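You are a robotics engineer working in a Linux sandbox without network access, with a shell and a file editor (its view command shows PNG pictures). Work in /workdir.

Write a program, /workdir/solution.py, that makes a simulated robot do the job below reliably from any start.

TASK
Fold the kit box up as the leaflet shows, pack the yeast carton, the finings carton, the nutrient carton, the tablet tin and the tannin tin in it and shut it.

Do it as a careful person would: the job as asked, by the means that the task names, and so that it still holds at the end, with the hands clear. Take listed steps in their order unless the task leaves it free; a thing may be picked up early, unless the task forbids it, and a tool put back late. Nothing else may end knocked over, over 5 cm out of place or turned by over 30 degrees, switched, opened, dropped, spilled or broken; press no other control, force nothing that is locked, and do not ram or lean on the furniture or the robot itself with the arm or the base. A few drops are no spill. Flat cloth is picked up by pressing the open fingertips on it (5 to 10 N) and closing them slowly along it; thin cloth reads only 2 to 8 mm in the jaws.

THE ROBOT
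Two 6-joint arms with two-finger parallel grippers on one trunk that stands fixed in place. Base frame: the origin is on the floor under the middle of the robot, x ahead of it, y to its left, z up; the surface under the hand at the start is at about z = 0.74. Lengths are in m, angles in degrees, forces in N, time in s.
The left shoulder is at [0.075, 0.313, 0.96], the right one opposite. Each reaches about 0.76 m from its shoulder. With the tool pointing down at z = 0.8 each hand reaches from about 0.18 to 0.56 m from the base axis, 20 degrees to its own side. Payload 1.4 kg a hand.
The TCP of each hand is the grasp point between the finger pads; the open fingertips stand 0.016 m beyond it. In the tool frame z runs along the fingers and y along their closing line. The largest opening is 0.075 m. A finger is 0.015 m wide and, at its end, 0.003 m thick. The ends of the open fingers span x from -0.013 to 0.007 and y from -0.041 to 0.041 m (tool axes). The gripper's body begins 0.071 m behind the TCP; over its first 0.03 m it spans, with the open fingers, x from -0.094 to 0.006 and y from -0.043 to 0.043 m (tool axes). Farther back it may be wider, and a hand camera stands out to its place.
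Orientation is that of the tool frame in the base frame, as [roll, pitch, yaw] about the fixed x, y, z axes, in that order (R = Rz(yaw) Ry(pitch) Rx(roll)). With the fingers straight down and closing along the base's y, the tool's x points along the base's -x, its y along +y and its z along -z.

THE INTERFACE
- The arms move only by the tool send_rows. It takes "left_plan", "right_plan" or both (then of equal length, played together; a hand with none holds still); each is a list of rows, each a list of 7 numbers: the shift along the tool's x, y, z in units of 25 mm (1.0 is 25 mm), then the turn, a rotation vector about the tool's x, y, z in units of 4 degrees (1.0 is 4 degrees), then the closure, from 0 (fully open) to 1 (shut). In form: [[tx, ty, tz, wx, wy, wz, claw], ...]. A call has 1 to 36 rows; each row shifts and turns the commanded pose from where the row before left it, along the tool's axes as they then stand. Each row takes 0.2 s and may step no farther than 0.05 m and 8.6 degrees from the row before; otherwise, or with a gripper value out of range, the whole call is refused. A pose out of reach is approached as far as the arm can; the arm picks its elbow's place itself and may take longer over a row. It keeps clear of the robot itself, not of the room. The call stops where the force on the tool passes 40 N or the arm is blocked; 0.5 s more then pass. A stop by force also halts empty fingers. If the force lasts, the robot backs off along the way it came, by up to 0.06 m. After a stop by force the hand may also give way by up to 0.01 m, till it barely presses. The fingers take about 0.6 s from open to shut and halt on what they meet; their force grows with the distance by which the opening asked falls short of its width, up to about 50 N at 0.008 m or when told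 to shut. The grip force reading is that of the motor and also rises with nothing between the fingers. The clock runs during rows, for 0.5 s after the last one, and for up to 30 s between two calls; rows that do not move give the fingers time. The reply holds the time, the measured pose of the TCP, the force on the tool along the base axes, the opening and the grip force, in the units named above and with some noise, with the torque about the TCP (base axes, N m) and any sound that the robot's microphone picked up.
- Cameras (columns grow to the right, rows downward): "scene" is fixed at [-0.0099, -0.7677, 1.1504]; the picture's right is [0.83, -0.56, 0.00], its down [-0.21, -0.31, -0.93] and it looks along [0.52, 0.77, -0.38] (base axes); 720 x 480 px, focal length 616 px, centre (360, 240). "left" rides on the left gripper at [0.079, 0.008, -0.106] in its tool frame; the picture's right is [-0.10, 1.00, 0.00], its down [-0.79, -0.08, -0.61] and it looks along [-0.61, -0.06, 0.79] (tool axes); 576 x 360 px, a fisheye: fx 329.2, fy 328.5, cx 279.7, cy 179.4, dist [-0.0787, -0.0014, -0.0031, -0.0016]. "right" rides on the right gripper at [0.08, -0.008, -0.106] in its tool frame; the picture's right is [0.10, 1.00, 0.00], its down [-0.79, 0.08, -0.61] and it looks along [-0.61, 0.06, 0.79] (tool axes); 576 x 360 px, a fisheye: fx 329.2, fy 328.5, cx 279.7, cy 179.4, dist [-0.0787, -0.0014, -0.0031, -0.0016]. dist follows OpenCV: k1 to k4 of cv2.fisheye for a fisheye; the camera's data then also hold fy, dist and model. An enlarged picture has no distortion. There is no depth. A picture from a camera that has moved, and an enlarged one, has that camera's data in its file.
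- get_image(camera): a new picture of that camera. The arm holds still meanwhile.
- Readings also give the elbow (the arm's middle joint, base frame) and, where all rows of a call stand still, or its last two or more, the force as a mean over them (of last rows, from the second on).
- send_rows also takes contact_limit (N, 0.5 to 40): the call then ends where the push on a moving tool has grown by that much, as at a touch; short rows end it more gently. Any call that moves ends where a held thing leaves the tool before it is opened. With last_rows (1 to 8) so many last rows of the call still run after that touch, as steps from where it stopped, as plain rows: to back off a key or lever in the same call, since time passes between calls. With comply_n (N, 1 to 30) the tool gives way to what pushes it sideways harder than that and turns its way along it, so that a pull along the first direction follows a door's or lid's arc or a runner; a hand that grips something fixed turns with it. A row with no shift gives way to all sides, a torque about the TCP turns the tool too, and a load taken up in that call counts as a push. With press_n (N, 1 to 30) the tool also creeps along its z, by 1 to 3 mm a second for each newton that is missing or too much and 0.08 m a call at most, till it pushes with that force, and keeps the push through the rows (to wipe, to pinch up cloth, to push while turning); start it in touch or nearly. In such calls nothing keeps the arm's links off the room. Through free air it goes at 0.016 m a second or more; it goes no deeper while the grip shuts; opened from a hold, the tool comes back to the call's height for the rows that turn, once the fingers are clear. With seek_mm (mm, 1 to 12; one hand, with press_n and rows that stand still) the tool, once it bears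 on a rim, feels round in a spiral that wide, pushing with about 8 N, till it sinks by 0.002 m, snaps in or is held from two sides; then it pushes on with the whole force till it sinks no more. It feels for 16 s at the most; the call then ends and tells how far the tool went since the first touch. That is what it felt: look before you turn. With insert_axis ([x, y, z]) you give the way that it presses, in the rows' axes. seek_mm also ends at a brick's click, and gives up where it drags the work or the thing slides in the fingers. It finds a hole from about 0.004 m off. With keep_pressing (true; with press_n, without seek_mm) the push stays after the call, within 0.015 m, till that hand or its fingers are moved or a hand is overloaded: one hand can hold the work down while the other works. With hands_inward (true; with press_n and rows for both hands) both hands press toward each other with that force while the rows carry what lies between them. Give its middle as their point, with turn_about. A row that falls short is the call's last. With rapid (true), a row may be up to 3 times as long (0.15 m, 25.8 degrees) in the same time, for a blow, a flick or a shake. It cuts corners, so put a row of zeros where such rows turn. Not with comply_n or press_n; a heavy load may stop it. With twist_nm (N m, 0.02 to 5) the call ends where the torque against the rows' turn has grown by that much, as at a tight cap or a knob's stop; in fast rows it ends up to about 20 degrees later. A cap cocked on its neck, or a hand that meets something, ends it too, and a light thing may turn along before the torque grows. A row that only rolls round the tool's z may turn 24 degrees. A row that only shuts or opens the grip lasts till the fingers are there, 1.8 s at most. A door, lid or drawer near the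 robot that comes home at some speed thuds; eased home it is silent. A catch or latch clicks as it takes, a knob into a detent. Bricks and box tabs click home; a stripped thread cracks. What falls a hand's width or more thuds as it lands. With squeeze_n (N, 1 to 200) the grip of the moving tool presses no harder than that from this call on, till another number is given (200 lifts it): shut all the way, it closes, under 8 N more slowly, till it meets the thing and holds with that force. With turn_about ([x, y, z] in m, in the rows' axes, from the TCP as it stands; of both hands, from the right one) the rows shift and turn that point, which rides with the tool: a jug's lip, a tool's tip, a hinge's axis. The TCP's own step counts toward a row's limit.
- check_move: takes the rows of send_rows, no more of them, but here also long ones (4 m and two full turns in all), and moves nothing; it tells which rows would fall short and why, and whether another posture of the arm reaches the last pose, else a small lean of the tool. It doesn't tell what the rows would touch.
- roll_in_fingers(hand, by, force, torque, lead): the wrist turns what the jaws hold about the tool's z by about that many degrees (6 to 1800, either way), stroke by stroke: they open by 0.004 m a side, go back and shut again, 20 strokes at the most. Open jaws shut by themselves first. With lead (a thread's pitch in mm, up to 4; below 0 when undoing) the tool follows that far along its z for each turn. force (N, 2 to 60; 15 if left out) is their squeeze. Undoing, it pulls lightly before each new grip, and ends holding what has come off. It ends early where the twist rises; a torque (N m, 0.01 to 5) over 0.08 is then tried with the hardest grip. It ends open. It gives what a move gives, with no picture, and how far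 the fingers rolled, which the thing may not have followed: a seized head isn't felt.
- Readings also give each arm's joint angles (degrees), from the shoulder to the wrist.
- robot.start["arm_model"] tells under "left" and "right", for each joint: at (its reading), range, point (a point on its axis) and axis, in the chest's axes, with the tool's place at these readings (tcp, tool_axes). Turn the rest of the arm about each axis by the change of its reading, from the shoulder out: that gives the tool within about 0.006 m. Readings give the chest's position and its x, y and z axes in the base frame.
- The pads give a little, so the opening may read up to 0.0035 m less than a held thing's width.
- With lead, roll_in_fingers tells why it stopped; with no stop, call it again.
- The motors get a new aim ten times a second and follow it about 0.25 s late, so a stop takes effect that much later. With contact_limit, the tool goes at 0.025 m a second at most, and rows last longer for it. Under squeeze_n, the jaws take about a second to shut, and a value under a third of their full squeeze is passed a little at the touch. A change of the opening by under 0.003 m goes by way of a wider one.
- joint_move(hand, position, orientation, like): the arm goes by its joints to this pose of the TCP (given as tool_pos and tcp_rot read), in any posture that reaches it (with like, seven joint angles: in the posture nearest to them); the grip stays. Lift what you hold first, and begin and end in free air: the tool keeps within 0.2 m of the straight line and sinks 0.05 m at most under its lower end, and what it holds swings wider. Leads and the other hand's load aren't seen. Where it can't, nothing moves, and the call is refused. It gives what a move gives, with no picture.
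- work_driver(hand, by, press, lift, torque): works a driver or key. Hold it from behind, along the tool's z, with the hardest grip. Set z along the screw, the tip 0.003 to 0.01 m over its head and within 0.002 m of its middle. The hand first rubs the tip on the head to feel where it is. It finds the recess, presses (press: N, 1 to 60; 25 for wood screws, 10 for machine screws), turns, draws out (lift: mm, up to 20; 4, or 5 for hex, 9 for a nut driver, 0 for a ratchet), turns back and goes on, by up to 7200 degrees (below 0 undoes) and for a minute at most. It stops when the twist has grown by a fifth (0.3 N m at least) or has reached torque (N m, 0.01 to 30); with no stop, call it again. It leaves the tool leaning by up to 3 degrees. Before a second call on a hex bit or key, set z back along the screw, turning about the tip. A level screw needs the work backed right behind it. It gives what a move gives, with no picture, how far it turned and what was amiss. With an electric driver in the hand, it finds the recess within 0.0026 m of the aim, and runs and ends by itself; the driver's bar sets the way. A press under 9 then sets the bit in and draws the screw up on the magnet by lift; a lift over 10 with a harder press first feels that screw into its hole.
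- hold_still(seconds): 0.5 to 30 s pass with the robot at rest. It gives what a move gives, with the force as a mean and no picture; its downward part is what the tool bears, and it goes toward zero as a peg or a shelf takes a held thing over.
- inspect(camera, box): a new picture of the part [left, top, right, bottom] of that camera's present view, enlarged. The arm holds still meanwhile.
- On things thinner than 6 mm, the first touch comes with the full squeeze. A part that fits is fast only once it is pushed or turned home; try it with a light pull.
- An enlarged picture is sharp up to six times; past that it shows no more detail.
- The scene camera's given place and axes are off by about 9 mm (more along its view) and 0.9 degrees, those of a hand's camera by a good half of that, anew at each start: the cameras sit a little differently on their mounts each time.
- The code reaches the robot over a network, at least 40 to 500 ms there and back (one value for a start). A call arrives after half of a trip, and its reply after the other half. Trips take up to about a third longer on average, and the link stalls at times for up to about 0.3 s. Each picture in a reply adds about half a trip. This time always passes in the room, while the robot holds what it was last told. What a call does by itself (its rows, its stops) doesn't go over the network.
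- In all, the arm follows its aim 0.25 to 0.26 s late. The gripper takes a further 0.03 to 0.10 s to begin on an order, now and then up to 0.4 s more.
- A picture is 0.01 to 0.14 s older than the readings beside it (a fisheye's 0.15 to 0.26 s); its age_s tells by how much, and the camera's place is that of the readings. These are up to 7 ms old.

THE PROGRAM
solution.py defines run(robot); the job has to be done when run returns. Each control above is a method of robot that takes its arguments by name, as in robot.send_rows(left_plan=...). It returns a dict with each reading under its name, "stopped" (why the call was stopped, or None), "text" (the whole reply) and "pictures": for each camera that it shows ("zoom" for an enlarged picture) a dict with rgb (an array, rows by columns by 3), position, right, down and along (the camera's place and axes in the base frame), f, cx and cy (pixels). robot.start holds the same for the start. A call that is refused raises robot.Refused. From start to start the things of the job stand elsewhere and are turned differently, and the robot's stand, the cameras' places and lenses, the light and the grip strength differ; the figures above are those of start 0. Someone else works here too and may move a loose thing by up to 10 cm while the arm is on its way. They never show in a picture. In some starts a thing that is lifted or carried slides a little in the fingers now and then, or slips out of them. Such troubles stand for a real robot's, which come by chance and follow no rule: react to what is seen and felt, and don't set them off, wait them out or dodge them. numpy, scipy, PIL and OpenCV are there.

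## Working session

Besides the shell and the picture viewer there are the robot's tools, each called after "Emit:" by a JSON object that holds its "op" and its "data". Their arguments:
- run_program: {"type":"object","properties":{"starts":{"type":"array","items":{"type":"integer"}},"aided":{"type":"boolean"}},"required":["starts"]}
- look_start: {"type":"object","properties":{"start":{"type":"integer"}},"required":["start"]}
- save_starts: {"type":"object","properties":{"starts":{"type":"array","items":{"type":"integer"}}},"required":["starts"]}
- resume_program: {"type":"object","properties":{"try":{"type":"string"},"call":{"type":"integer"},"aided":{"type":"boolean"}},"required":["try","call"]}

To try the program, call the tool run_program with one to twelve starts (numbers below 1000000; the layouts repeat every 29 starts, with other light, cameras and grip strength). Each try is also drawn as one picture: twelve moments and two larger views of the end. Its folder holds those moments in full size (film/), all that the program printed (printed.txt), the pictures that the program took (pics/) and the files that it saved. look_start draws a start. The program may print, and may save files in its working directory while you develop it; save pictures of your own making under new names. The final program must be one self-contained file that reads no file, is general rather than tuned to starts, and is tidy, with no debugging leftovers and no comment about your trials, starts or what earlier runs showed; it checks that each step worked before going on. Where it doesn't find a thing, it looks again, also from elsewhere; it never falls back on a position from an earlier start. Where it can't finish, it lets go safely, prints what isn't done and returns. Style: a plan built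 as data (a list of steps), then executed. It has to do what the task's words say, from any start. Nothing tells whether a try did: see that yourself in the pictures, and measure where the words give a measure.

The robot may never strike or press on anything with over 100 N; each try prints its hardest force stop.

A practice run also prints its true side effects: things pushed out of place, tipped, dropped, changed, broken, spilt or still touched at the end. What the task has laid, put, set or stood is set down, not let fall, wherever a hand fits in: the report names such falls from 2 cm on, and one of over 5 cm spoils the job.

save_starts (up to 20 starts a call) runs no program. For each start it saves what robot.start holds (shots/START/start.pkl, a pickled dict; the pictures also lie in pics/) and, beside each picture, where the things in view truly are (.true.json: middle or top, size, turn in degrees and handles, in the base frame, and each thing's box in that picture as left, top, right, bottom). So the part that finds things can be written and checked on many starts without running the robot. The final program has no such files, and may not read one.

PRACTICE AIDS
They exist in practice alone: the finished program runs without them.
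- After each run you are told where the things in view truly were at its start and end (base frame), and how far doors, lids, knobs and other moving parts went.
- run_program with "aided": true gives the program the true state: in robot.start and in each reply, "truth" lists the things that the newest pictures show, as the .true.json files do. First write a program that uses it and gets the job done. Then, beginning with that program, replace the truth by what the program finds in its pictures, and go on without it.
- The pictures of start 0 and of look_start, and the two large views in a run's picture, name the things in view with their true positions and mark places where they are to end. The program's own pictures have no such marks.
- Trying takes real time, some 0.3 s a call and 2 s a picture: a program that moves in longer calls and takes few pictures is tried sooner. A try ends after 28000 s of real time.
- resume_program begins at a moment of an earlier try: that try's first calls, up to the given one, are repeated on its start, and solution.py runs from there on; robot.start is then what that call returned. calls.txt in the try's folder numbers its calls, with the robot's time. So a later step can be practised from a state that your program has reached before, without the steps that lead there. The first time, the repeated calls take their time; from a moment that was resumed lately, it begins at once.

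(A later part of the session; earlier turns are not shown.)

Emit:
{"op": "run_program", "data": {"starts": [0,1,3,6,7,9,10,13], "aided": true}}

```text
start 0: the program ran to its end; ended at 1205 s after 539 calls; force stops 1, the hardest at 40 N; side effects: none; picture: runs/073_start0/film.png
truly, at the start (base frame, m): kit box middle [0.34, -0.196, 0.741], turned 10.0 degrees; yeast carton middle [0.448, 0.194, 0.754], turned 77.0 degrees; kit box inside top [0.339, -0.195, 0.743], turned 10.0 degrees; finings carton middle [0.528, 0.218, 0.755], turned 77.0 degrees; nutrient carton middle [0.588, 0.16, 0.755], turned 77.0 degrees; tablet tin middle [0.47, 0.285, 0.755], turned 77.0 degrees; tannin tin middle [0.61, 0.251, 0.755], turned 77.0 degrees; kit box back wall middle [0.322, -0.092, 0.741], turned to -0.0 degrees (shut 90.0, open 0.0); kit box lid middle [0.305, 0.008, 0.741], turned to 0.0 degrees (shut 90.0, open 0.0); kit box left back ear middle [0.198, -0.113, 0.741], turned to 0.0 degrees (shut 90.0, open 0.0); kit box right back ear middle [0.446, -0.071, 0.741], turned to 0.0 degrees (shut 90.0, open 0.0); kit box left side middle [0.215, -0.218, 0.741], turned to 0.0 degrees (shut 90.0, open 0.0); kit box left lid wing middle [0.19, -0.009, 0.741], turned to 0.0 degrees (shut 90.0, open 0.0); kit box right side middle [0.464, -0.175, 0.741], turned to 0.0 degrees (shut 90.0, open 0.0); kit box right lid wing middle [0.418, 0.031, 0.741], turned to 0.0 degrees (shut 90.0, open 0.0); kit box front wall middle [0.358, -0.301, 0.741], turned to -0.0 degrees (shut 90.0, open 0.0)
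truly, at the end (base frame, m): kit box middle [0.314, -0.187, 0.741], turned 8.0 degrees; yeast carton middle [0.448, 0.196, 0.754], turned 76.0 degrees; kit box inside top [0.314, -0.186, 0.743], turned 8.0 degrees; finings carton middle [0.528, 0.219, 0.755], turned 76.0 degrees; nutrient carton middle [0.588, 0.161, 0.755], turned 76.0 degrees; tablet tin middle [0.471, 0.287, 0.755], turned 76.0 degrees; tannin tin middle [0.61, 0.252, 0.755], turned 76.0 degrees; kit box inner wall middle [0.337, -0.346, 0.749], turned to 0.6 degrees (shut 90.0, open 0.0); kit box wall top middle [0.333, -0.32, 0.742], turned to 14.0 degrees (shut 90.0, open 0.0); kit box left front ear middle [0.251, -0.286, 0.768], turned to 68.9 degrees (shut 90.0, open 0.0); kit box front wall middle [0.329, -0.293, 0.742], turned to 0.0 degrees (shut 90.0, open 0.0); kit box right front ear middle [0.404, -0.263, 0.77], turned to 70.2 degrees (shut 90.0, open 0.0); kit box left side middle [0.212, -0.202, 0.766], turned to 85.6 degrees (shut 90.0, open 0.0); kit box right side middle [0.418, -0.172, 0.766], turned to 81.6 degrees (shut 90.0, open 0.0); goods tray middle [0.528, 0.219, 0.746], turned 76.0 degrees; kit box lid flap middle [0.27, 0.113, 0.742], turned to 0.8 degrees (shut 90.0, open 0.0)
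truly, parts that move: kit box back wall turns from 90 (shut) to 0 (open) degrees: -0 at the start, -1.5 to 0.3 on the way, 0.1 at the end; kit box lid turns from 90 (shut) to 0 (open) degrees: 0 at the start, -0.1 to 0.7 on the way, 0 at the end; kit box left back ear turns from 90 (shut) to 0 (open) degrees: 0 at the start, -18.6 to 145 on the way, 74.9 at the end; kit box right back ear turns from 90 (shut) to 0 (open) degrees: 0 at the start, -17.7 to 127.2 on the way, 65.9 at the end; kit box left side turns from 90 (shut) to 0 (open) degrees: 0 at the start, 0 to 144.4 on the way, 85.6 at the end; kit box left lid wing turns from 90 (shut) to 0 (open) degrees: 0 at the start, 0 to 0.8 on the way, 0.8 at the end; kit box right side turns from 90 (shut) to 0 (open) degrees: 0 at the start, 0 to 144.5 on the way, 81.6 at the end; kit box right lid wing turns from 90 (shut) to 0 (open) degrees: 0 at the start, 0 to 0.2 on the way, 0.2 at the end
blank True 3 [ 336. -188.] 12 (340, -196, 741, 10.0, 0)
room 57 edge 0.155 [(array([0.5, 0.2]), -14), (array([ 0.5, -0.2]), -13)]
  STOP 110 row 9 (right hand): the force on the tool passed its limit at 40 N 
  STOP 112 row 7 (right hand): the arm was blocked (hand on something outside)
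  STOP 113 row 10 (right hand): the arm was blocked (hand on something outside)
  STOP 114 row 11 (right hand): the arm was blocked (hand on something outside)
  STOP 152 row 8 (right hand): the arm was blocked (hand on something outside)
  STOP 444 row 9 (left hand): the arm was blocked (hand on something outside)
  STOP 445 row 6 (left hand): the arm was blocked (hand on something outside)
  STOP 481 row 7 (left hand): the arm was blocked (hand on something outside)
  STOP 482 row 5 (left hand): the arm was blocked (hand on something outside)
  STOP 520 row 6 (left hand): the arm was blocked (hand on something outside)
FAILED 6 crease the front wall's top [58] {'box': (314, -187, 741, 8.0, 0), 'back ear-': 74.9, 'back ear+': 65.9, 'side-': 85.6, 'wing-': 0.8, 'side+': 81.6, 'top': 14.0, 'front ear-': 68.9, 'inner': 0.6, 'front ear+': 70.2, 'flap': 0.9}
0:257 1:272 2:299 3:313 4:356 5:427 6:538
real 1038 cpu 49 clock 1204.6

start 1: the program ran to its end; ended at 1220 s after 572 calls; force stops 0; side effects: none; picture: runs/073_start1/film.png
truly, at the start (base frame, m): kit box middle [0.412, -0.04, 0.741], turned 179.0 degrees; yeast carton middle [0.472, 0.225, 0.754], turned 170.0 degrees; kit box inside top [0.412, -0.042, 0.743], turned 179.0 degrees; finings carton middle [0.443, 0.303, 0.755], turned 170.0 degrees; nutrient carton middle [0.498, 0.367, 0.755], turned 170.0 degrees; tablet tin middle [0.379, 0.242, 0.755], turned 170.0 degrees; tannin tin middle [0.405, 0.384, 0.755], turned 170.0 degrees; kit box right side middle [0.286, -0.037, 0.741], turned to 0.0 degrees (shut 90.0, open 0.0); kit box right front ear middle [0.289, 0.07, 0.741], turned to -0.0 degrees (shut 90.0, open 0.0); kit box right back ear middle [0.284, -0.143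, 0.741], turned to 0.0 degrees (shut 90.0, open 0.0); kit box front wall middle [0.415, 0.066, 0.741], turned to -0.0 degrees (shut 90.0, open 0.0); kit box wall top middle [0.415, 0.094, 0.741], turned to -0.0 degrees (shut 90.0, open 0.0); goods tray middle [0.443, 0.303, 0.746], turned 170.0 degrees; kit box inner wall middle [0.416, 0.121, 0.741], turned to -0.0 degrees (shut 90.0, open 0.0); kit box back wall middle [0.41, -0.147, 0.741], turned to -0.0 degrees (shut 90.0, open 0.0); kit box right lid wing middle [0.292, -0.248, 0.741], turned to 0.0 degrees (shut 90.0, open 0.0)
truly, at the end (base frame, m): kit box middle [0.372, -0.179, 0.742], turned 167.0 degrees; yeast carton middle [0.472, 0.225, 0.754], turned 170.0 degrees; kit box inside top [0.372, -0.181, 0.743], turned 167.0 degrees; finings carton middle [0.443, 0.303, 0.755], turned 170.0 degrees; nutrient carton middle [0.498, 0.367, 0.755], turned 170.0 degrees; tablet tin middle [0.379, 0.242, 0.755], turned 170.0 degrees; tannin tin middle [0.405, 0.384, 0.755], turned 170.0 degrees; kit box lid flap middle [0.303, -0.475, 0.742], turned to 0.1 degrees (shut 90.0, open 0.0); kit box lid middle [0.325, -0.381, 0.741], turned to 0.0 degrees (shut 90.0, open 0.0); kit box left lid wing middle [0.437, -0.411, 0.742], turned to 0.2 degrees (shut 90.0, open 0.0); kit box right lid wing middle [0.212, -0.358, 0.742], turned to 0.4 degrees (shut 90.0, open 0.0); kit box back wall middle [0.348, -0.283, 0.742], turned to -0.0 degrees (shut 90.0, open 0.0); goods tray middle [0.443, 0.303, 0.746], turned 170.0 degrees; kit box left back ear middle [0.433, -0.283, 0.772], turned to 72.0 degrees (shut 90.0, open 0.0); kit box right back ear middle [0.267, -0.247, 0.773], turned to 66.4 degrees (shut 90.0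, open 0.0); kit box left side middle [0.477, -0.204, 0.765], turned to 75.6 degrees (shut 90.0, open 0.0)
truly, parts that move: kit box right side turns from 90 (shut) to 0 (open) degrees: 0 at the start, 0 to 141.9 on the way, 68.8 at the end; kit box right front ear turns from 90 (shut) to 0 (open) degrees: -0 at the start, -15.7 to 129.1 on the way, 29.8 at the end; kit box right back ear turns from 90 (shut) to 0 (open) degrees: 0 at the start, -15.7 to 130.2 on the way, 66.4 at the end; kit box front wall turns from 90 (shut) to 0 (open) degrees: -0 at the start, -0.2 to 9.9 on the way, 0.3 at the end; kit box wall top turns from 90 (shut) to 0 (open) degrees: -0 at the start, -0.3 to 29.3 on the way, 13.7 at the end; kit box inner wall turns from 90 (shut) to 0 (open) degrees: -0 at the start, -0.3 to 68.4 on the way, 36.4 at the end; kit box back wall turns from 90 (shut) to 0 (open) degrees: -0 at the start, -1.7 to 0.5 on the way, -0 at the end; kit box right lid wing turns from 90 (shut) to 0 (open) degrees: 0 at the start, 0 to 0.5 on the way, 0.4 at the end
blank True 3 [420. -32.] 180 (412, -40, 741, 179.0, 0)
room 57 edge 0.185 [(array([0.4, 0.3]), -10), (array([ 0.6, -0.1]), -11)]
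  STOP 344 row 8 (right hand): the arm was blocked (hand on something outside)
FAILED 6 crease the front wall's top [58] {'box': (372, -179, 742, 167.0, 0), 'side+': 68.8, 'front ear+': 29.8, 'back ear+': 66.4, 'front': 0.3, 'top': 13.7, 'inner': 36.4, 'wing+': 0.4, 'back ear-': 72.0, 'side-': 75.6, 'front ear-': 70.7}
0:352 1:391 2:405 3:420 4:435 5:506 6:571
real 1073 cpu 48 clock 1219.7

start 3: the program ran to its end; ended at 2891 s after 1255 calls; force stops 2, the hardest at 42 N; side effects: none; picture: runs/073_start3/film.png
truly, at the start (base frame, m): kit box middle [0.391, -0.335, 0.741], turned 8.0 degrees; yeast carton middle [0.525, 0.106, 0.754], turned -174.0 degrees; kit box inside top [0.391, -0.333, 0.743], turned 8.0 degrees; finings carton middle [0.475, 0.173, 0.755], turned -174.0 degrees; nutrient carton middle [0.509, 0.249, 0.755], turned -174.0 degrees; tablet tin middle [0.431, 0.096, 0.755], turned -174.0 degrees; tannin tin middle [0.415, 0.239, 0.755], turned -174.0 degrees; kit box lid middle [0.362, -0.129, 0.741], turned to 0.0 degrees (shut 90.0, open 0.0); kit box back wall middle [0.376, -0.229, 0.741], turned to -0.0 degrees (shut 90.0, open 0.0); kit box left lid wing middle [0.247, -0.142, 0.741], turned to 0.0 degrees (shut 90.0, open 0.0); kit box left back ear middle [0.251, -0.247, 0.741], turned to 0.0 degrees (shut 90.0, open 0.0); kit box right lid wing middle [0.476, -0.11, 0.741], turned to 0.0 degrees (shut 90.0, open 0.0); kit box lid flap middle [0.349, -0.034, 0.741], turned to 0.0 degrees (shut 90.0, open 0.0); kit box right back ear middle [0.501, -0.212, 0.741], turned to 0.0 degrees (shut 90.0, open 0.0); kit box left side middle [0.266, -0.352, 0.741], turned to 0.0 degrees (shut 90.0, open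 0.0); kit box right side middle [0.516, -0.317, 0.741], turned to 0.0 degrees (shut 90.0, open 0.0)
truly, at the end (base frame, m): kit box middle [0.277, -0.153, 0.741], turned -41.0 degrees; yeast carton middle [0.291, -0.199, 0.753], turned -132.0 degrees; kit box inside top [0.278, -0.152, 0.743], turned -41.0 degrees; finings carton middle [0.23, -0.151, 0.754], turned 140.0 degrees; nutrient carton middle [0.297, -0.131, 0.754], turned 140.0 degrees; tannin tin middle [0.418, 0.254, 0.755], turned -176.0 degrees; kit box wall top middle [0.225, -0.212, 0.791], turned to 84.7 degrees (shut 90.0, open 0.0); kit box right side middle [0.353, -0.22, 0.766], turned to 88.9 degrees (shut 90.0, open 0.0); kit box front wall middle [0.223, -0.215, 0.766], turned to 89.4 degrees (shut 90.0, open 0.0); kit box inner wall middle [0.228, -0.209, 0.767], turned to 94.4 degrees (shut 90.0, open 0.0); goods tray middle [0.474, 0.186, 0.746], turned -177.0 degrees; kit box right back ear middle [0.383, -0.144, 0.766], turned to 92.9 degrees (shut 90.0, open 0.0)
truly, parts that move: kit box lid turns from 90 (shut) to 0 (open) degrees: 0 at the start, -1 to 19.5 on the way, 2.4 at the end; kit box back wall turns from 90 (shut) to 0 (open) degrees: -0 at the start, -1 to 90.6 on the way, 14.1 at the end; kit box left lid wing turns from 90 (shut) to 0 (open) degrees: 0 at the start, 0 to 167.4 on the way, 88.8 at the end; kit box left back ear turns from 90 (shut) to 0 (open) degrees: 0 at the start, -16.1 to 172 on the way, 93.6 at the end; kit box right lid wing turns from 90 (shut) to 0 (open) degrees: 0 at the start, 0 to 158.9 on the way, 86.9 at the end; kit box lid flap turns from 90 (shut) to 0 (open) degrees: 0 at the start, 0 to 112.4 on the way, 61.5 at the end;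 kit box right back ear turns from 90 (shut) to 0 (open) degrees: 0 at the start, -14.6 to 172 on the way, 92.9 at the end; kit box left side turns from 90 (shut) to 0 (open) degrees: 0 at the start, 0 to 143.5 on the way, 88.9 at the end
blank True 3 [ 390. -338.] 8 (391, -335, 741, 8.0, 0)
room 58 edge 0.16 [(array([0.5, 0.2]), 6), (array([ 0.6, -0.2]), -5)]
  STOP 151 row 2 (right hand): the force on the tool passed its limit at 40 N 
  STOP 320 row 9 (left hand): the arm was blocked (hand on something outside)
  STOP 321 row 5 (left hand): the arm was blocked (hand on something outside)
  STOP 337 row 3 (left hand): the arm was blocked (hand on something outside)
  STOP 491 row 9 (left hand): the arm was blocked (hand on something outside)
  STOP 492 row 6 (left hand): the arm was blocked (hand on something outside)
  STOP 726 row 2 (right hand): the force on the tool passed its limit at 42 N 
FAILED 17 pack the tablet tin ['tablet tin'] {'box': (277, -153, 741, -41.0, 0), 'lid': 2.4, 'back': 14.1, 'wing-': 88.8, 'back ear-': 93.6, 'wing+': 86.9, 'flap': 61.5, 'back ear+': 92.9, 'side-': 88.9, 'side+': 88.9, 'front': 89.4, 'top': 84.7, 'inner': 94.4, 'front ear-': 89.6, 'front ear+': 89.6}
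0:288 1:348 2:363 3:377 4:392 5:475 6:543 7:753 8:768 9:782 10:871 11:963 12:998 13:1047 14:1112 15:1150 16:1178 17:1253
real 2524 cpu 109 clock 2890.6

start 6: the program ran to its end; ended at 685 s after 326 calls; force stops 1, the hardest at 48 N; side effects: none; picture: runs/073_start6/film.png
truly, at the start (base frame, m): kit box middle [0.301, -0.288, 0.741], turned 172.0 degrees; yeast carton middle [0.479, 0.107, 0.754], turned 161.0 degrees; kit box inside top [0.301, -0.289, 0.743], turned 172.0 degrees; finings carton middle [0.462, 0.189, 0.755], turned 161.0 degrees; nutrient carton middle [0.525, 0.243, 0.755], turned 161.0 degrees; tablet tin middle [0.39, 0.137, 0.755], turned 161.0 degrees; tannin tin middle [0.436, 0.274, 0.755], turned 161.0 degrees; kit box inner wall middle [0.324, -0.128, 0.741], turned to -0.0 degrees (shut 90.0, open 0.0); kit box wall top middle [0.32, -0.155, 0.741], turned to -0.0 degrees (shut 90.0, open 0.0); kit box front wall middle [0.316, -0.182, 0.741], turned to -0.0 degrees (shut 90.0, open 0.0); kit box right front ear middle [0.192, -0.164, 0.741], turned to -0.0 degrees (shut 90.0, open 0.0); kit box left front ear middle [0.441, -0.199, 0.741], turned to -0.0 degrees (shut 90.0, open 0.0); kit box right side middle [0.177, -0.27, 0.741], turned to 0.0 degrees (shut 90.0, open 0.0); kit box left side middle [0.426, -0.305, 0.741], turned to 0.0 degrees (shut 90.0, open 0.0); kit box back wall middle [0.287, -0.393, 0.741], turned to -0.0 degrees (shut 90.0, open 0.0); kit box right back ear middle [0.162, -0.375, 0.741], turned to 0.0 degrees (shut 90.0, open 0.0)
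truly, at the end (base frame, m): kit box middle [0.384, -0.202, 0.742], turned 161.0 degrees; yeast carton middle [0.479, 0.107, 0.754], turned 161.0 degrees; kit box inside top [0.384, -0.203, 0.743], turned 161.0 degrees; finings carton middle [0.462, 0.189, 0.755], turned 161.0 degrees; nutrient carton middle [0.525, 0.243, 0.755], turned 161.0 degrees; tablet tin middle [0.39, 0.137, 0.755], turned 161.0 degrees; tannin tin middle [0.436, 0.274, 0.755], turned 161.0 degrees; kit box lid flap middle [0.287, -0.489, 0.742], turned to 0.0 degrees (shut 90.0, open 0.0); kit box lid middle [0.318, -0.398, 0.742], turned to -0.1 degrees (shut 90.0, open 0.0); kit box left lid wing middle [0.427, -0.438, 0.742], turned to 0.3 degrees (shut 90.0, open 0.0); kit box right lid wing middle [0.207, -0.364, 0.742], turned to 0.1 degrees (shut 90.0, open 0.0); kit box left back ear middle [0.452, -0.336, 0.765], turned to 0.4 degrees (shut 90.0, open 0.0); kit box back wall middle [0.35, -0.302, 0.742], turned to 0.1 degrees (shut 90.0, open 0.0); kit box right back ear middle [0.249, -0.267, 0.766], turned to -6.7 degrees (shut 90.0, open 0.0); kit box left side middle [0.486, -0.236, 0.766], turned to 77.0 degrees (shut 90.0, open 0.0); kit box leaflet middle [0.642, -0.338, 0.873], turned -93.0 degrees
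truly, parts that move: kit box inner wall turns from 90 (shut) to 0 (open) degrees: -0 at the start, -0 to 1.4 on the way, 1.4 at the end; kit box wall top turns from 90 (shut) to 0 (open) degrees: -0 at the start, -0 to 2 on the way, 1.4 at the end; kit box front wall turns from 90 (shut) to 0 (open) degrees: -0 at the start, -0.2 to 0.4 on the way, -0 at the end; kit box right front ear turns from 90 (shut) to 0 (open) degrees: -0 at the start, -21.6 to 37.5 on the way, 16 at the end; kit box left front ear turns from 90 (shut) to 0 (open) degrees: -0 at the start, -11.2 to 0.5 on the way, -0.3 at the end; kit box right side turns from 90 (shut) to 0 (open) degrees: 0 at the start, 0 to 146 on the way, 84.1 at the end; kit box left side turns from 90 (shut) to 0 (open) degrees: 0 at the start, 0 to 140.5 on the way, 77 at the end; kit box back wall turns from 90 (shut) to 0 (open) degrees: -0 at the start, -0.7 to 0.2 on the way, 0.1 at the end
blank True 3 [ 306. -272.] 172 (301, -288, 741, 172.0, 0)
room 57 edge 0.135 [(array([0.4, 0.1]), 70), (array([ 0.5, -0.3]), -3)]
  STOP 136 row 8 (right hand): the arm was blocked (hand on something outside)
  STOP 137 row 10 (right hand): the arm was blocked (hand on something outside)
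  STOP 175 row 8 (right hand): the arm was blocked (hand on something outside)
  STOP 178 row 5 (right hand): the force on the tool passed its limit at 48 N 
FAILED 1 turn an ear in ['front ear+', 62] {'box': (384, -202, 742, 161.0, 0), 'inner': 1.4, 'top': 1.4, 'front ear+': 16.0, 'front ear-': -0.3, 'side+': 84.1, 'side-': 77.0, 'back ear+': -6.7, 'back ear-': 0.4, 'wing-': 0.3}
0:282 1:325
real 616 cpu 30 clock 685.4

start 7: the program ran to its end; ended at 2215 s after 860 calls; force stops 4, the hardest at 40 N; side effects: none; picture: runs/073_start7/film.png
truly, at the start (base frame, m): kit box middle [0.476, -0.212, 0.741], turned -174.0 degrees; yeast carton middle [0.537, 0.094, 0.754], turned 130.0 degrees; kit box inside top [0.476, -0.213, 0.743], turned -174.0 degrees; finings carton middle [0.566, 0.172, 0.755], turned 130.0 degrees; nutrient carton middle [0.648, 0.185, 0.755], turned 130.0 degrees; tablet tin middle [0.477, 0.166, 0.755], turned 130.0 degrees; tannin tin middle [0.588, 0.258, 0.755], turned 130.0 degrees; kit box right front ear middle [0.339, -0.118, 0.741], turned to -0.0 degrees (shut 90.0, open 0.0); kit box wall top middle [0.461, -0.078, 0.741], turned to -0.0 degrees (shut 90.0, open 0.0); kit box inner wall middle [0.458, -0.051, 0.741], turned to -0.0 degrees (shut 90.0, open 0.0); kit box front wall middle [0.464, -0.106, 0.741], turned to -0.0 degrees (shut 90.0, open 0.0); kit box right side middle [0.35, -0.225, 0.741], turned to 0.0 degrees (shut 90.0, open 0.0); kit box right back ear middle [0.362, -0.33, 0.741], turned to 0.0 degrees (shut 90.0, open 0.0); kit box left front ear middle [0.589, -0.091, 0.741], turned to -0.0 degrees (shut 90.0, open 0.0); kit box back wall middle [0.487, -0.317, 0.741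], turned to -0.0 degrees (shut 90.0, open 0.0); kit box left side middle [0.601, -0.198, 0.741], turned to 0.0 degrees (shut 90.0, open 0.0)
truly, at the end (base frame, m): kit box middle [0.544, -0.135, 0.741], turned 165.0 degrees; yeast carton middle [0.537, 0.094, 0.754], turned 130.0 degrees; kit box inside top [0.543, -0.137, 0.743], turned 165.0 degrees; finings carton middle [0.566, 0.172, 0.755], turned 130.0 degrees; nutrient carton middle [0.648, 0.185, 0.755], turned 130.0 degrees; tablet tin middle [0.477, 0.166, 0.755], turned 130.0 degrees; tannin tin middle [0.588, 0.258, 0.755], turned 130.0 degrees; kit box lid flap middle [0.467, -0.429, 0.742], turned to 0.6 degrees (shut 90.0, open 0.0); kit box right lid wing middle [0.379, -0.31, 0.742], turned to 1.4 degrees (shut 90.0, open 0.0); kit box lid middle [0.492, -0.336, 0.742], turned to -0.2 degrees (shut 90.0, open 0.0); kit box right back ear middle [0.401, -0.189, 0.768], turned to 69.7 degrees (shut 90.0, open 0.0); kit box left lid wing middle [0.603, -0.368, 0.742], turned to 0.4 degrees (shut 90.0, open 0.0); kit box back wall middle [0.517, -0.238, 0.742], turned to 0.1 degrees (shut 90.0, open 0.0); kit box left back ear middle [0.595, -0.232, 0.765], turned to 85.7 degrees (shut 90.0, open 0.0)
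truly, parts that move: kit box right front ear turns from 90 (shut) to 0 (open) degrees: -0 at the start, -16.6 to 139.2 on the way, 81.7 at the end; kit box wall top turns from 90 (shut) to 0 (open) degrees: -0 at the start, -0.2 to 98.9 on the way, 80.2 at the end; kit box inner wall turns from 90 (shut) to 0 (open) degrees: -0 at the start, -1.1 to 111.1 on the way, 98.8 at the end; kit box front wall turns from 90 (shut) to 0 (open) degrees: -0 at the start, -1.9 to 92.2 on the way, 89.5 at the end; kit box right side turns from 90 (shut) to 0 (open) degrees: 0 at the start, 0 to 143 on the way, 2.7 at the end; kit box right back ear turns from 90 (shut) to 0 (open) degrees: 0 at the start, -16.6 to 131.6 on the way, 69.7 at the end; kit box left front ear turns from 90 (shut) to 0 (open) degrees: -0 at the start, -15.8 to 132.1 on the way, 89.6 at the end; kit box back wall turns from 90 (shut) to 0 (open) degrees: -0 at the start, -2 to 4.9 on the way, 0.1 at the end
blank True 3 [ 480. -212.] 184 (476, -212, 741, -174.0, 0)
room 57 edge 0.245 [(array([0.6, 0.2]), -50), (array([ 0.7, -0.3]), -7)]
  STOP 250 row 7 (right hand): the arm was blocked (hand on something outside)
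  STOP 252 row 9 (right hand): the arm was blocked (hand on something outside)
  STOP 253 row 10 (right hand): the arm was blocked
  STOP 255 row 2 (right hand): the force on the tool passed its limit at 40 N 
  STOP 280 row 8 (right hand): the arm was blocked (hand on something outside)
  STOP 281 row 11 (right hand): the arm was blocked (hand on something outside)
  STOP 292 row 8 (right hand): the arm was blocked (hand on something outside)
  STOP 293 row 10 (right hand): the arm was blocked (hand on something outside)
  STOP 319 row 8 (right hand): the arm was blocked (hand on something outside)
  STOP 333 row 8 (right hand): the arm was blocked (hand on something outside)
  STOP 376 row 19 (left hand): the force on the tool passed its limit at 40 N 
  STOP 529 row 5 (left hand): the arm was blocked
  STOP 618 row 5 (left hand): the arm was blocked (hand on something outside)
  STOP 619 row 6 (left hand): the arm was blocked (hand on something outside)
  STOP 647 row 4 (left hand): the force on the tool passed its limit at 40 N 
  STOP 697 row 3 (left hand): the force on the tool passed its limit at 40 N 
refused it found no way there; nothing moved
refused it found no way there; nothing moved
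FAILED 9 press a back ear home ['back ear+', 82] {'box': (544, -135, 741, 165.0, 0), 'front ear+': 81.7, 'top': 80.2, 'inner': 98.8, 'front': 89.5, 'side+': 2.7, 'back ear+': 69.7, 'front ear-': 89.6, 'side-': 91.5, 'wing+': 1.4, 'back ear-': 85.7, 'wing-': 0.4, 'flap': 0.6}
0:340 1:355 2:411 3:426 4:442 5:521 6:578 7:741 8:769 9:857
real 1884 cpu 92 clock 2214.2

start 9: the program ran to its end; ended at 1927 s after 885 calls; force stops 0; side effects: none; picture: runs/073_start9/film.png
truly, at the start (base frame, m): kit box middle [0.331, -0.194, 0.741], turned 154.0 degrees; yeast carton middle [0.433, 0.175, 0.754], turned 45.0 degrees; kit box inside top [0.33, -0.195, 0.743], turned 154.0 degrees; finings carton middle [0.514, 0.154, 0.755], turned 45.0 degrees; nutrient carton middle [0.535, 0.073, 0.755], turned 45.0 degrees; tablet tin middle [0.5, 0.242, 0.755], turned 45.0 degrees; tannin tin middle [0.602, 0.14, 0.755], turned 45.0 degrees; kit box front wall middle [0.378, -0.098, 0.741], turned to -0.0 degrees (shut 90.0, open 0.0); kit box right front ear middle [0.266, -0.042, 0.741], turned to -0.0 degrees (shut 90.0, open 0.0); kit box wall top middle [0.391, -0.073, 0.741], turned to -0.0 degrees (shut 90.0, open 0.0); kit box right side middle [0.218, -0.138, 0.741], turned to 0.0 degrees (shut 90.0, open 0.0); kit box inner wall middle [0.403, -0.049, 0.741], turned to -0.0 degrees (shut 90.0, open 0.0); kit box back wall middle [0.284, -0.289, 0.741], turned to -0.0 degrees (shut 90.0, open 0.0); goods tray middle [0.514, 0.154, 0.746], turned 45.0 degrees; kit box right back ear middle [0.171, -0.233, 0.741], turned to 0.0 degrees (shut 90.0, open 0.0); kit box left front ear middle [0.492, -0.153, 0.741], turned to -0.0 degrees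 (shut 90.0, open 0.0)
truly, at the end (base frame, m): kit box middle [0.425, -0.307, 0.742], turned 175.0 degrees; yeast carton middle [0.433, 0.175, 0.754], turned 45.0 degrees; kit box inside top [0.425, -0.309, 0.743], turned 175.0 degrees; finings carton middle [0.514, 0.154, 0.755], turned 45.0 degrees; nutrient carton middle [0.535, 0.073, 0.755], turned 45.0 degrees; tablet tin middle [0.5, 0.242, 0.755], turned 45.0 degrees; tannin tin middle [0.602, 0.14, 0.755], turned 45.0 degrees; kit box right lid wing middle [0.293, -0.508, 0.742], turned to 0.1 degrees (shut 90.0, open 0.0); kit box right back ear middle [0.334, -0.392, 0.771], turned to 60.7 degrees (shut 90.0, open 0.0); kit box lid middle [0.408, -0.514, 0.741], turned to 0.0 degrees (shut 90.0, open 0.0); kit box lid flap middle [0.401, -0.61, 0.742], turned to 0.0 degrees (shut 90.0, open 0.0); kit box back wall middle [0.417, -0.413, 0.742], turned to -0.1 degrees (shut 90.0, open 0.0); kit box right side middle [0.318, -0.299, 0.766], turned to 77.0 degrees (shut 90.0, open 0.0); kit box left back ear middle [0.504, -0.397, 0.774], turned to 78.4 degrees (shut 90.0, open 0.0); kit box left lid wing middle [0.524, -0.526, 0.742], turned to 0.2 degrees (shut 90.0, open 0.0); kit box right front ear middle [0.352, -0.212, 0.772], turned to 69.2 degrees (shut 90.0, open 0.0)
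truly, parts that move: kit box front wall turns from 90 (shut) to 0 (open) degrees: -0 at the start, -3.4 to 0.6 on the way, 0 at the end; kit box right front ear turns from 90 (shut) to 0 (open) degrees: -0 at the start, -22.2 to 135.4 on the way, 69.2 at the end; kit box wall top turns from 90 (shut) to 0 (open) degrees: -0 at the start, -6 to 76.5 on the way, 5.8 at the end; kit box right side turns from 90 (shut) to 0 (open) degrees: 0 at the start, 0 to 145.6 on the way, 77 at the end; kit box inner wall turns from 90 (shut) to 0 (open) degrees: -0 at the start, -0.2 to 38.7 on the way, 10.9 at the end; kit box back wall turns from 90 (shut) to 0 (open) degrees: -0 at the start, -0.5 to 0.5 on the way, -0.1 at the end; kit box right back ear turns from 90 (shut) to 0 (open) degrees: 0 at the start, -22.2 to 120.2 on the way, 60.7 at the end; kit box left front ear turns from 90 (shut) to 0 (open) degrees: -0 at the start, -13.1 to 136.8 on the way, 57.8 at the end
blank True 3 [ 330. -200.] 152 (331, -194, 741, 154.0, 0)
room 58 edge 0.073 [(array([0.5, 0.2]), 42), (array([ 0.6, -0.3]), 1)]
FAILED 7 roll the front wall over and lock its tabs [] {'box': (425, -307, 742, 175.0, 0), 'front ear+': 69.2, 'top': 5.8, 'side+': 77.0, 'inner': 10.9, 'back ear+': 60.7, 'front ear-': 57.8, 'side-': 67.4, 'back ear-': 78.4}
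0:282 1:326 2:355 3:370 4:386 5:497 6:518 7:884
real 1687 cpu 61 clock 1927.0

start 10: the program ran to its end; ended at 1559 s after 755 calls; force stops 3, the hardest at 48 N; side effects: kit tray was pushed out of place; picture: runs/073_start10/film.png
truly, at the start (base frame, m): kit box middle [0.277, -0.329, 0.741], turned 4.0 degrees; yeast carton middle [0.431, 0.064, 0.754], turned 167.0 degrees; kit box inside top [0.277, -0.327, 0.743], turned 4.0 degrees; finings carton middle [0.406, 0.144, 0.755], turned 167.0 degrees; nutrient carton middle [0.463, 0.204, 0.755], turned 167.0 degrees; tablet tin middle [0.339, 0.085, 0.755], turned 167.0 degrees; tannin tin middle [0.371, 0.225, 0.755], turned 167.0 degrees; kit box back wall middle [0.271, -0.223, 0.741], turned to -0.0 degrees (shut 90.0, open 0.0); kit box lid middle [0.264, -0.122, 0.741], turned to 0.0 degrees (shut 90.0, open 0.0); kit box right lid wing middle [0.38, -0.112, 0.741], turned to 0.0 degrees (shut 90.0, open 0.0); kit box right back ear middle [0.396, -0.216, 0.741], turned to 0.0 degrees (shut 90.0, open 0.0); kit box left lid wing middle [0.148, -0.126, 0.741], turned to 0.0 degrees (shut 90.0, open 0.0); kit box left back ear middle [0.145, -0.232, 0.741], turned to 0.0 degrees (shut 90.0, open 0.0); kit box lid flap middle [0.258, -0.026, 0.741], turned to 0.0 degrees (shut 90.0, open 0.0); kit box right side middle [0.403, -0.321, 0.741], turned to 0.0 degrees (shut 90.0, open 0.0); kit box left side middle [0.151, -0.337, 0.741], turned to 0.0 degrees (shut 90.0, open 0.0)
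truly, at the end (base frame, m): kit box middle [0.292, -0.198, 0.742], turned 16.0 degrees; yeast carton middle [0.419, 0.127, 0.754], turned 154.0 degrees; kit box inside top [0.291, -0.196, 0.743], turned 16.0 degrees; finings carton middle [0.412, 0.209, 0.755], turned 155.0 degrees; nutrient carton middle [0.481, 0.257, 0.755], turned 154.0 degrees; tablet tin middle [0.335, 0.164, 0.755], turned 155.0 degrees; tannin tin middle [0.396, 0.295, 0.755], turned 155.0 degrees; kit box inner wall middle [0.335, -0.351, 0.752], turned to 1.2 degrees (shut 90.0, open 0.0); kit box left front ear middle [0.232, -0.313, 0.773], turned to 54.7 degrees (shut 90.0, open 0.0); kit box wall top middle [0.328, -0.327, 0.743], turned to 17.3 degrees (shut 90.0, open 0.0); kit box front wall middle [0.321, -0.3, 0.742], turned to 0.7 degrees (shut 90.0, open 0.0); kit box right front ear middle [0.39, -0.259, 0.77], turned to 74.4 degrees (shut 90.0, open 0.0); kit box left side middle [0.185, -0.228, 0.764], turned to 67.7 degrees (shut 90.0, open 0.0); kit box leaflet middle [0.593, -0.341, 0.873], turned -92.0 degrees; goods tray middle [0.413, 0.211, 0.746], turned 154.0 degrees; kit box right side middle [0.393, -0.169, 0.766], turned to 80.6 degrees (shut 90.0, open 0.0)
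truly, parts that move: kit box back wall turns from 90 (shut) to 0 (open) degrees: -0 at the start, -1.1 to 0.3 on the way, -0 at the end; kit box lid turns from 90 (shut) to 0 (open) degrees: 0 at the start, -0.2 to 0.3 on the way, 0 at the end; kit box right lid wing turns from 90 (shut) to 0 (open) degrees: 0 at the start, 0 to 0.3 on the way, 0.3 at the end; kit box right back ear turns from 90 (shut) to 0 (open) degrees: 0 at the start, -11.5 to 141.4 on the way, 73.2 at the end; kit box left lid wing turns from 90 (shut) to 0 (open) degrees: 0 at the start, 0 to 1.4 on the way, 1.4 at the end; kit box left back ear turns from 90 (shut) to 0 (open) degrees: 0 at the start, -19.4 to 130.2 on the way, 66.9 at the end; kit box lid flap turns from 90 (shut) to 0 (open) degrees: 0 at the start, 0 to 0 on the way, 0 at the end; kit box right side turns from 90 (shut) to 0 (open) degrees: 0 at the start, 0 to 141.6 on the way, 80.6 at the end
blank True 3 [ 288. -350.] 4 (277, -329, 741, 4.0, 0)
room 57 edge 0.14 [(array([0.4, 0.1]), 70), (array([ 0.5, -0.3]), -3)]
  STOP 140 row 5 (right hand): the force on the tool passed its limit at 44 N 
  STOP 180 row 3 (right hand): the force on the tool passed its limit at 40 N 
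  STOP 238 row 4 (right hand): the force on the tool passed its limit at 48 N 
  STOP 372 row 9 (left hand): the arm was blocked
  STOP 373 row 5 (left hand): the arm was blocked (hand on something outside)
  STOP 425 row 9 (left hand): the arm was blocked (hand on something outside)
  STOP 426 row 5 (left hand): the arm was blocked (hand on something outside)
  STOP 452 row 9 (left hand): the arm was blocked (hand on something outside)
  STOP 453 row 5 (left hand): the arm was blocked (hand on something outside)
  STOP 735 row 5 (left hand): the arm was blocked (hand on something outside)
FAILED 6 crease the front wall's top [58] {'box': (292, -198, 742, 16.0, 0), 'wing+': 0.3, 'back ear+': 73.2, 'wing-': 1.4, 'back ear-': 66.9, 'side+': 80.6, 'side-': 67.7, 'front': 0.7, 'top': 17.3, 'inner': 1.2, 'front ear-': 54.7, 'front ear+': 74.4}
0:355 1:412 2:464 3:493 4:508 5:649 6:754
real 1417 cpu 58 clock 1559.1

start 13: the program ran to its end; ended at 3113 s after 1310 calls; force stops 1, the hardest at 44 N; side effects: none; picture: runs/073_start13/film.png
truly, at the start (base frame, m): kit box middle [0.36, -0.288, 0.741], turned -163.0 degrees; yeast carton middle [0.464, 0.177, 0.754], turned -120.0 degrees; kit box inside top [0.361, -0.289, 0.743], turned -163.0 degrees; finings carton middle [0.381, 0.176, 0.755], turned -120.0 degrees; nutrient carton middle [0.339, 0.248, 0.755], turned -120.0 degrees; tablet tin middle [0.418, 0.095, 0.755], turned -120.0 degrees; tannin tin middle [0.293, 0.166, 0.755], turned -120.0 degrees; goods tray middle [0.381, 0.176, 0.746], turned -120.0 degrees; kit box inner wall middle [0.314, -0.133, 0.741], turned to -0.0 degrees (shut 90.0, open 0.0); kit box wall top middle [0.321, -0.159, 0.741], turned to -0.0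 degrees (shut 90.0, open 0.0); kit box front wall middle [0.329, -0.186, 0.741], turned to -0.0 degrees (shut 90.0, open 0.0); kit box right front ear middle [0.209, -0.221, 0.741], turned to -0.0 degrees (shut 90.0, open 0.0); kit box left front ear middle [0.45, -0.148, 0.741], turned to -0.0 degrees (shut 90.0, open 0.0); kit box right side middle [0.239, -0.324, 0.741], turned to 0.0 degrees (shut 90.0, open 0.0); kit box left side middle [0.481, -0.251, 0.741], turned to 0.0 degrees (shut 90.0, open 0.0); kit box back wall middle [0.391, -0.389, 0.741], turned to -0.0 degrees (shut 90.0, open 0.0)
truly, at the end (base frame, m): kit box middle [0.373, -0.164, 0.741], turned 169.0 degrees; kit box inside top [0.373, -0.166, 0.743], turned 169.0 degrees; kit box back wall middle [0.357, -0.245, 0.766], turned to 87.6 degrees (shut 90.0, open 0.0); kit box right back ear middle [0.285, -0.227, 0.766], turned to 89.8 degrees (shut 90.0, open 0.0); kit box left back ear middle [0.431, -0.255, 0.766], turned to 89.5 degrees (shut 90.0, open 0.0); kit box lid middle [0.372, -0.171, 0.787], turned to 94.9 degrees (shut 90.0, open 0.0); goods tray middle [0.381, 0.176, 0.746], turned -120.0 degrees; kit box right lid wing middle [0.278, -0.15, 0.768], turned to 91.4 degrees (shut 90.0, open 0.0); kit box left lid wing middle [0.467, -0.187, 0.768], turned to 91.5 degrees (shut 90.0, open 0.0); kit box right side middle [0.273, -0.144, 0.766], turned to 89.7 degrees (shut 90.0, open 0.0); kit box left side middle [0.473, -0.184, 0.766], turned to 90.1 degrees (shut 90.0, open 0.0)
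truly, parts that move: kit box inner wall turns from 90 (shut) to 0 (open) degrees: -0 at the start, -1.1 to 109.7 on the way, 87.7 at the end; kit box wall top turns from 90 (shut) to 0 (open) degrees: -0 at the start, -0.2 to 102.6 on the way, 91.5 at the end; kit box front wall turns from 90 (shut) to 0 (open) degrees: -0 at the start, -2 to 91.5 on the way, 89.4 at the end; kit box right front ear turns from 90 (shut) to 0 (open) degrees: -0 at the start, -19.2 to 125.6 on the way, 89.6 at the end; kit box left front ear turns from 90 (shut) to 0 (open) degrees: -0 at the start, -15.8 to 139.4 on the way, 89.6 at the end; kit box right side turns from 90 (shut) to 0 (open) degrees: 0 at the start, 0 to 143 on the way, 89.7 at the end; kit box left side turns from 90 (shut) to 0 (open) degrees: 0 at the start, 0 to 141.9 on the way, 90.1 at the end; kit box back wall turns from 90 (shut) to 0 (open) degrees: -0 at the start, -1 to 90.7 on the way, 87.6 at the end
blank True 3 [ 354. -290.] 196 (360, -288, 741, -163.0, 0)
room 57 edge 0.19 [(array([0.4, 0.2]), -38), (array([ 0.6, -0.3]), 11)]
  STOP 177 row 5 (right hand): the arm was blocked (hand on something outside)
  STOP 178 row 9 (right hand): the arm was blocked (hand on something outside)
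  STOP 179 row 9 (right hand): the arm was blocked (hand on something outside)
  STOP 191 row 7 (right hand): the arm was blocked (hand on something outside)
  STOP 192 row 10 (right hand): the arm was blocked (hand on something outside)
  STOP 193 row 11 (right hand): the arm was blocked (hand on something outside)
  STOP 219 row 7 (right hand): the arm was blocked (hand on something outside)
  STOP 220 row 10 (right hand): the arm was blocked (hand on something outside)
  STOP 1289 row 2 (left hand): the force on the tool passed its limit at 44 N 
0:305 1:364 2:407 3:435 4:451 5:550 6:612 7:704 8:718 9:746 10:873 11:951 12:1002 13:1051 14:1092 15:1117 16:1154 17:1190 18:1214 19:1309
real 2712 cpu 120 clock 3113.2
```

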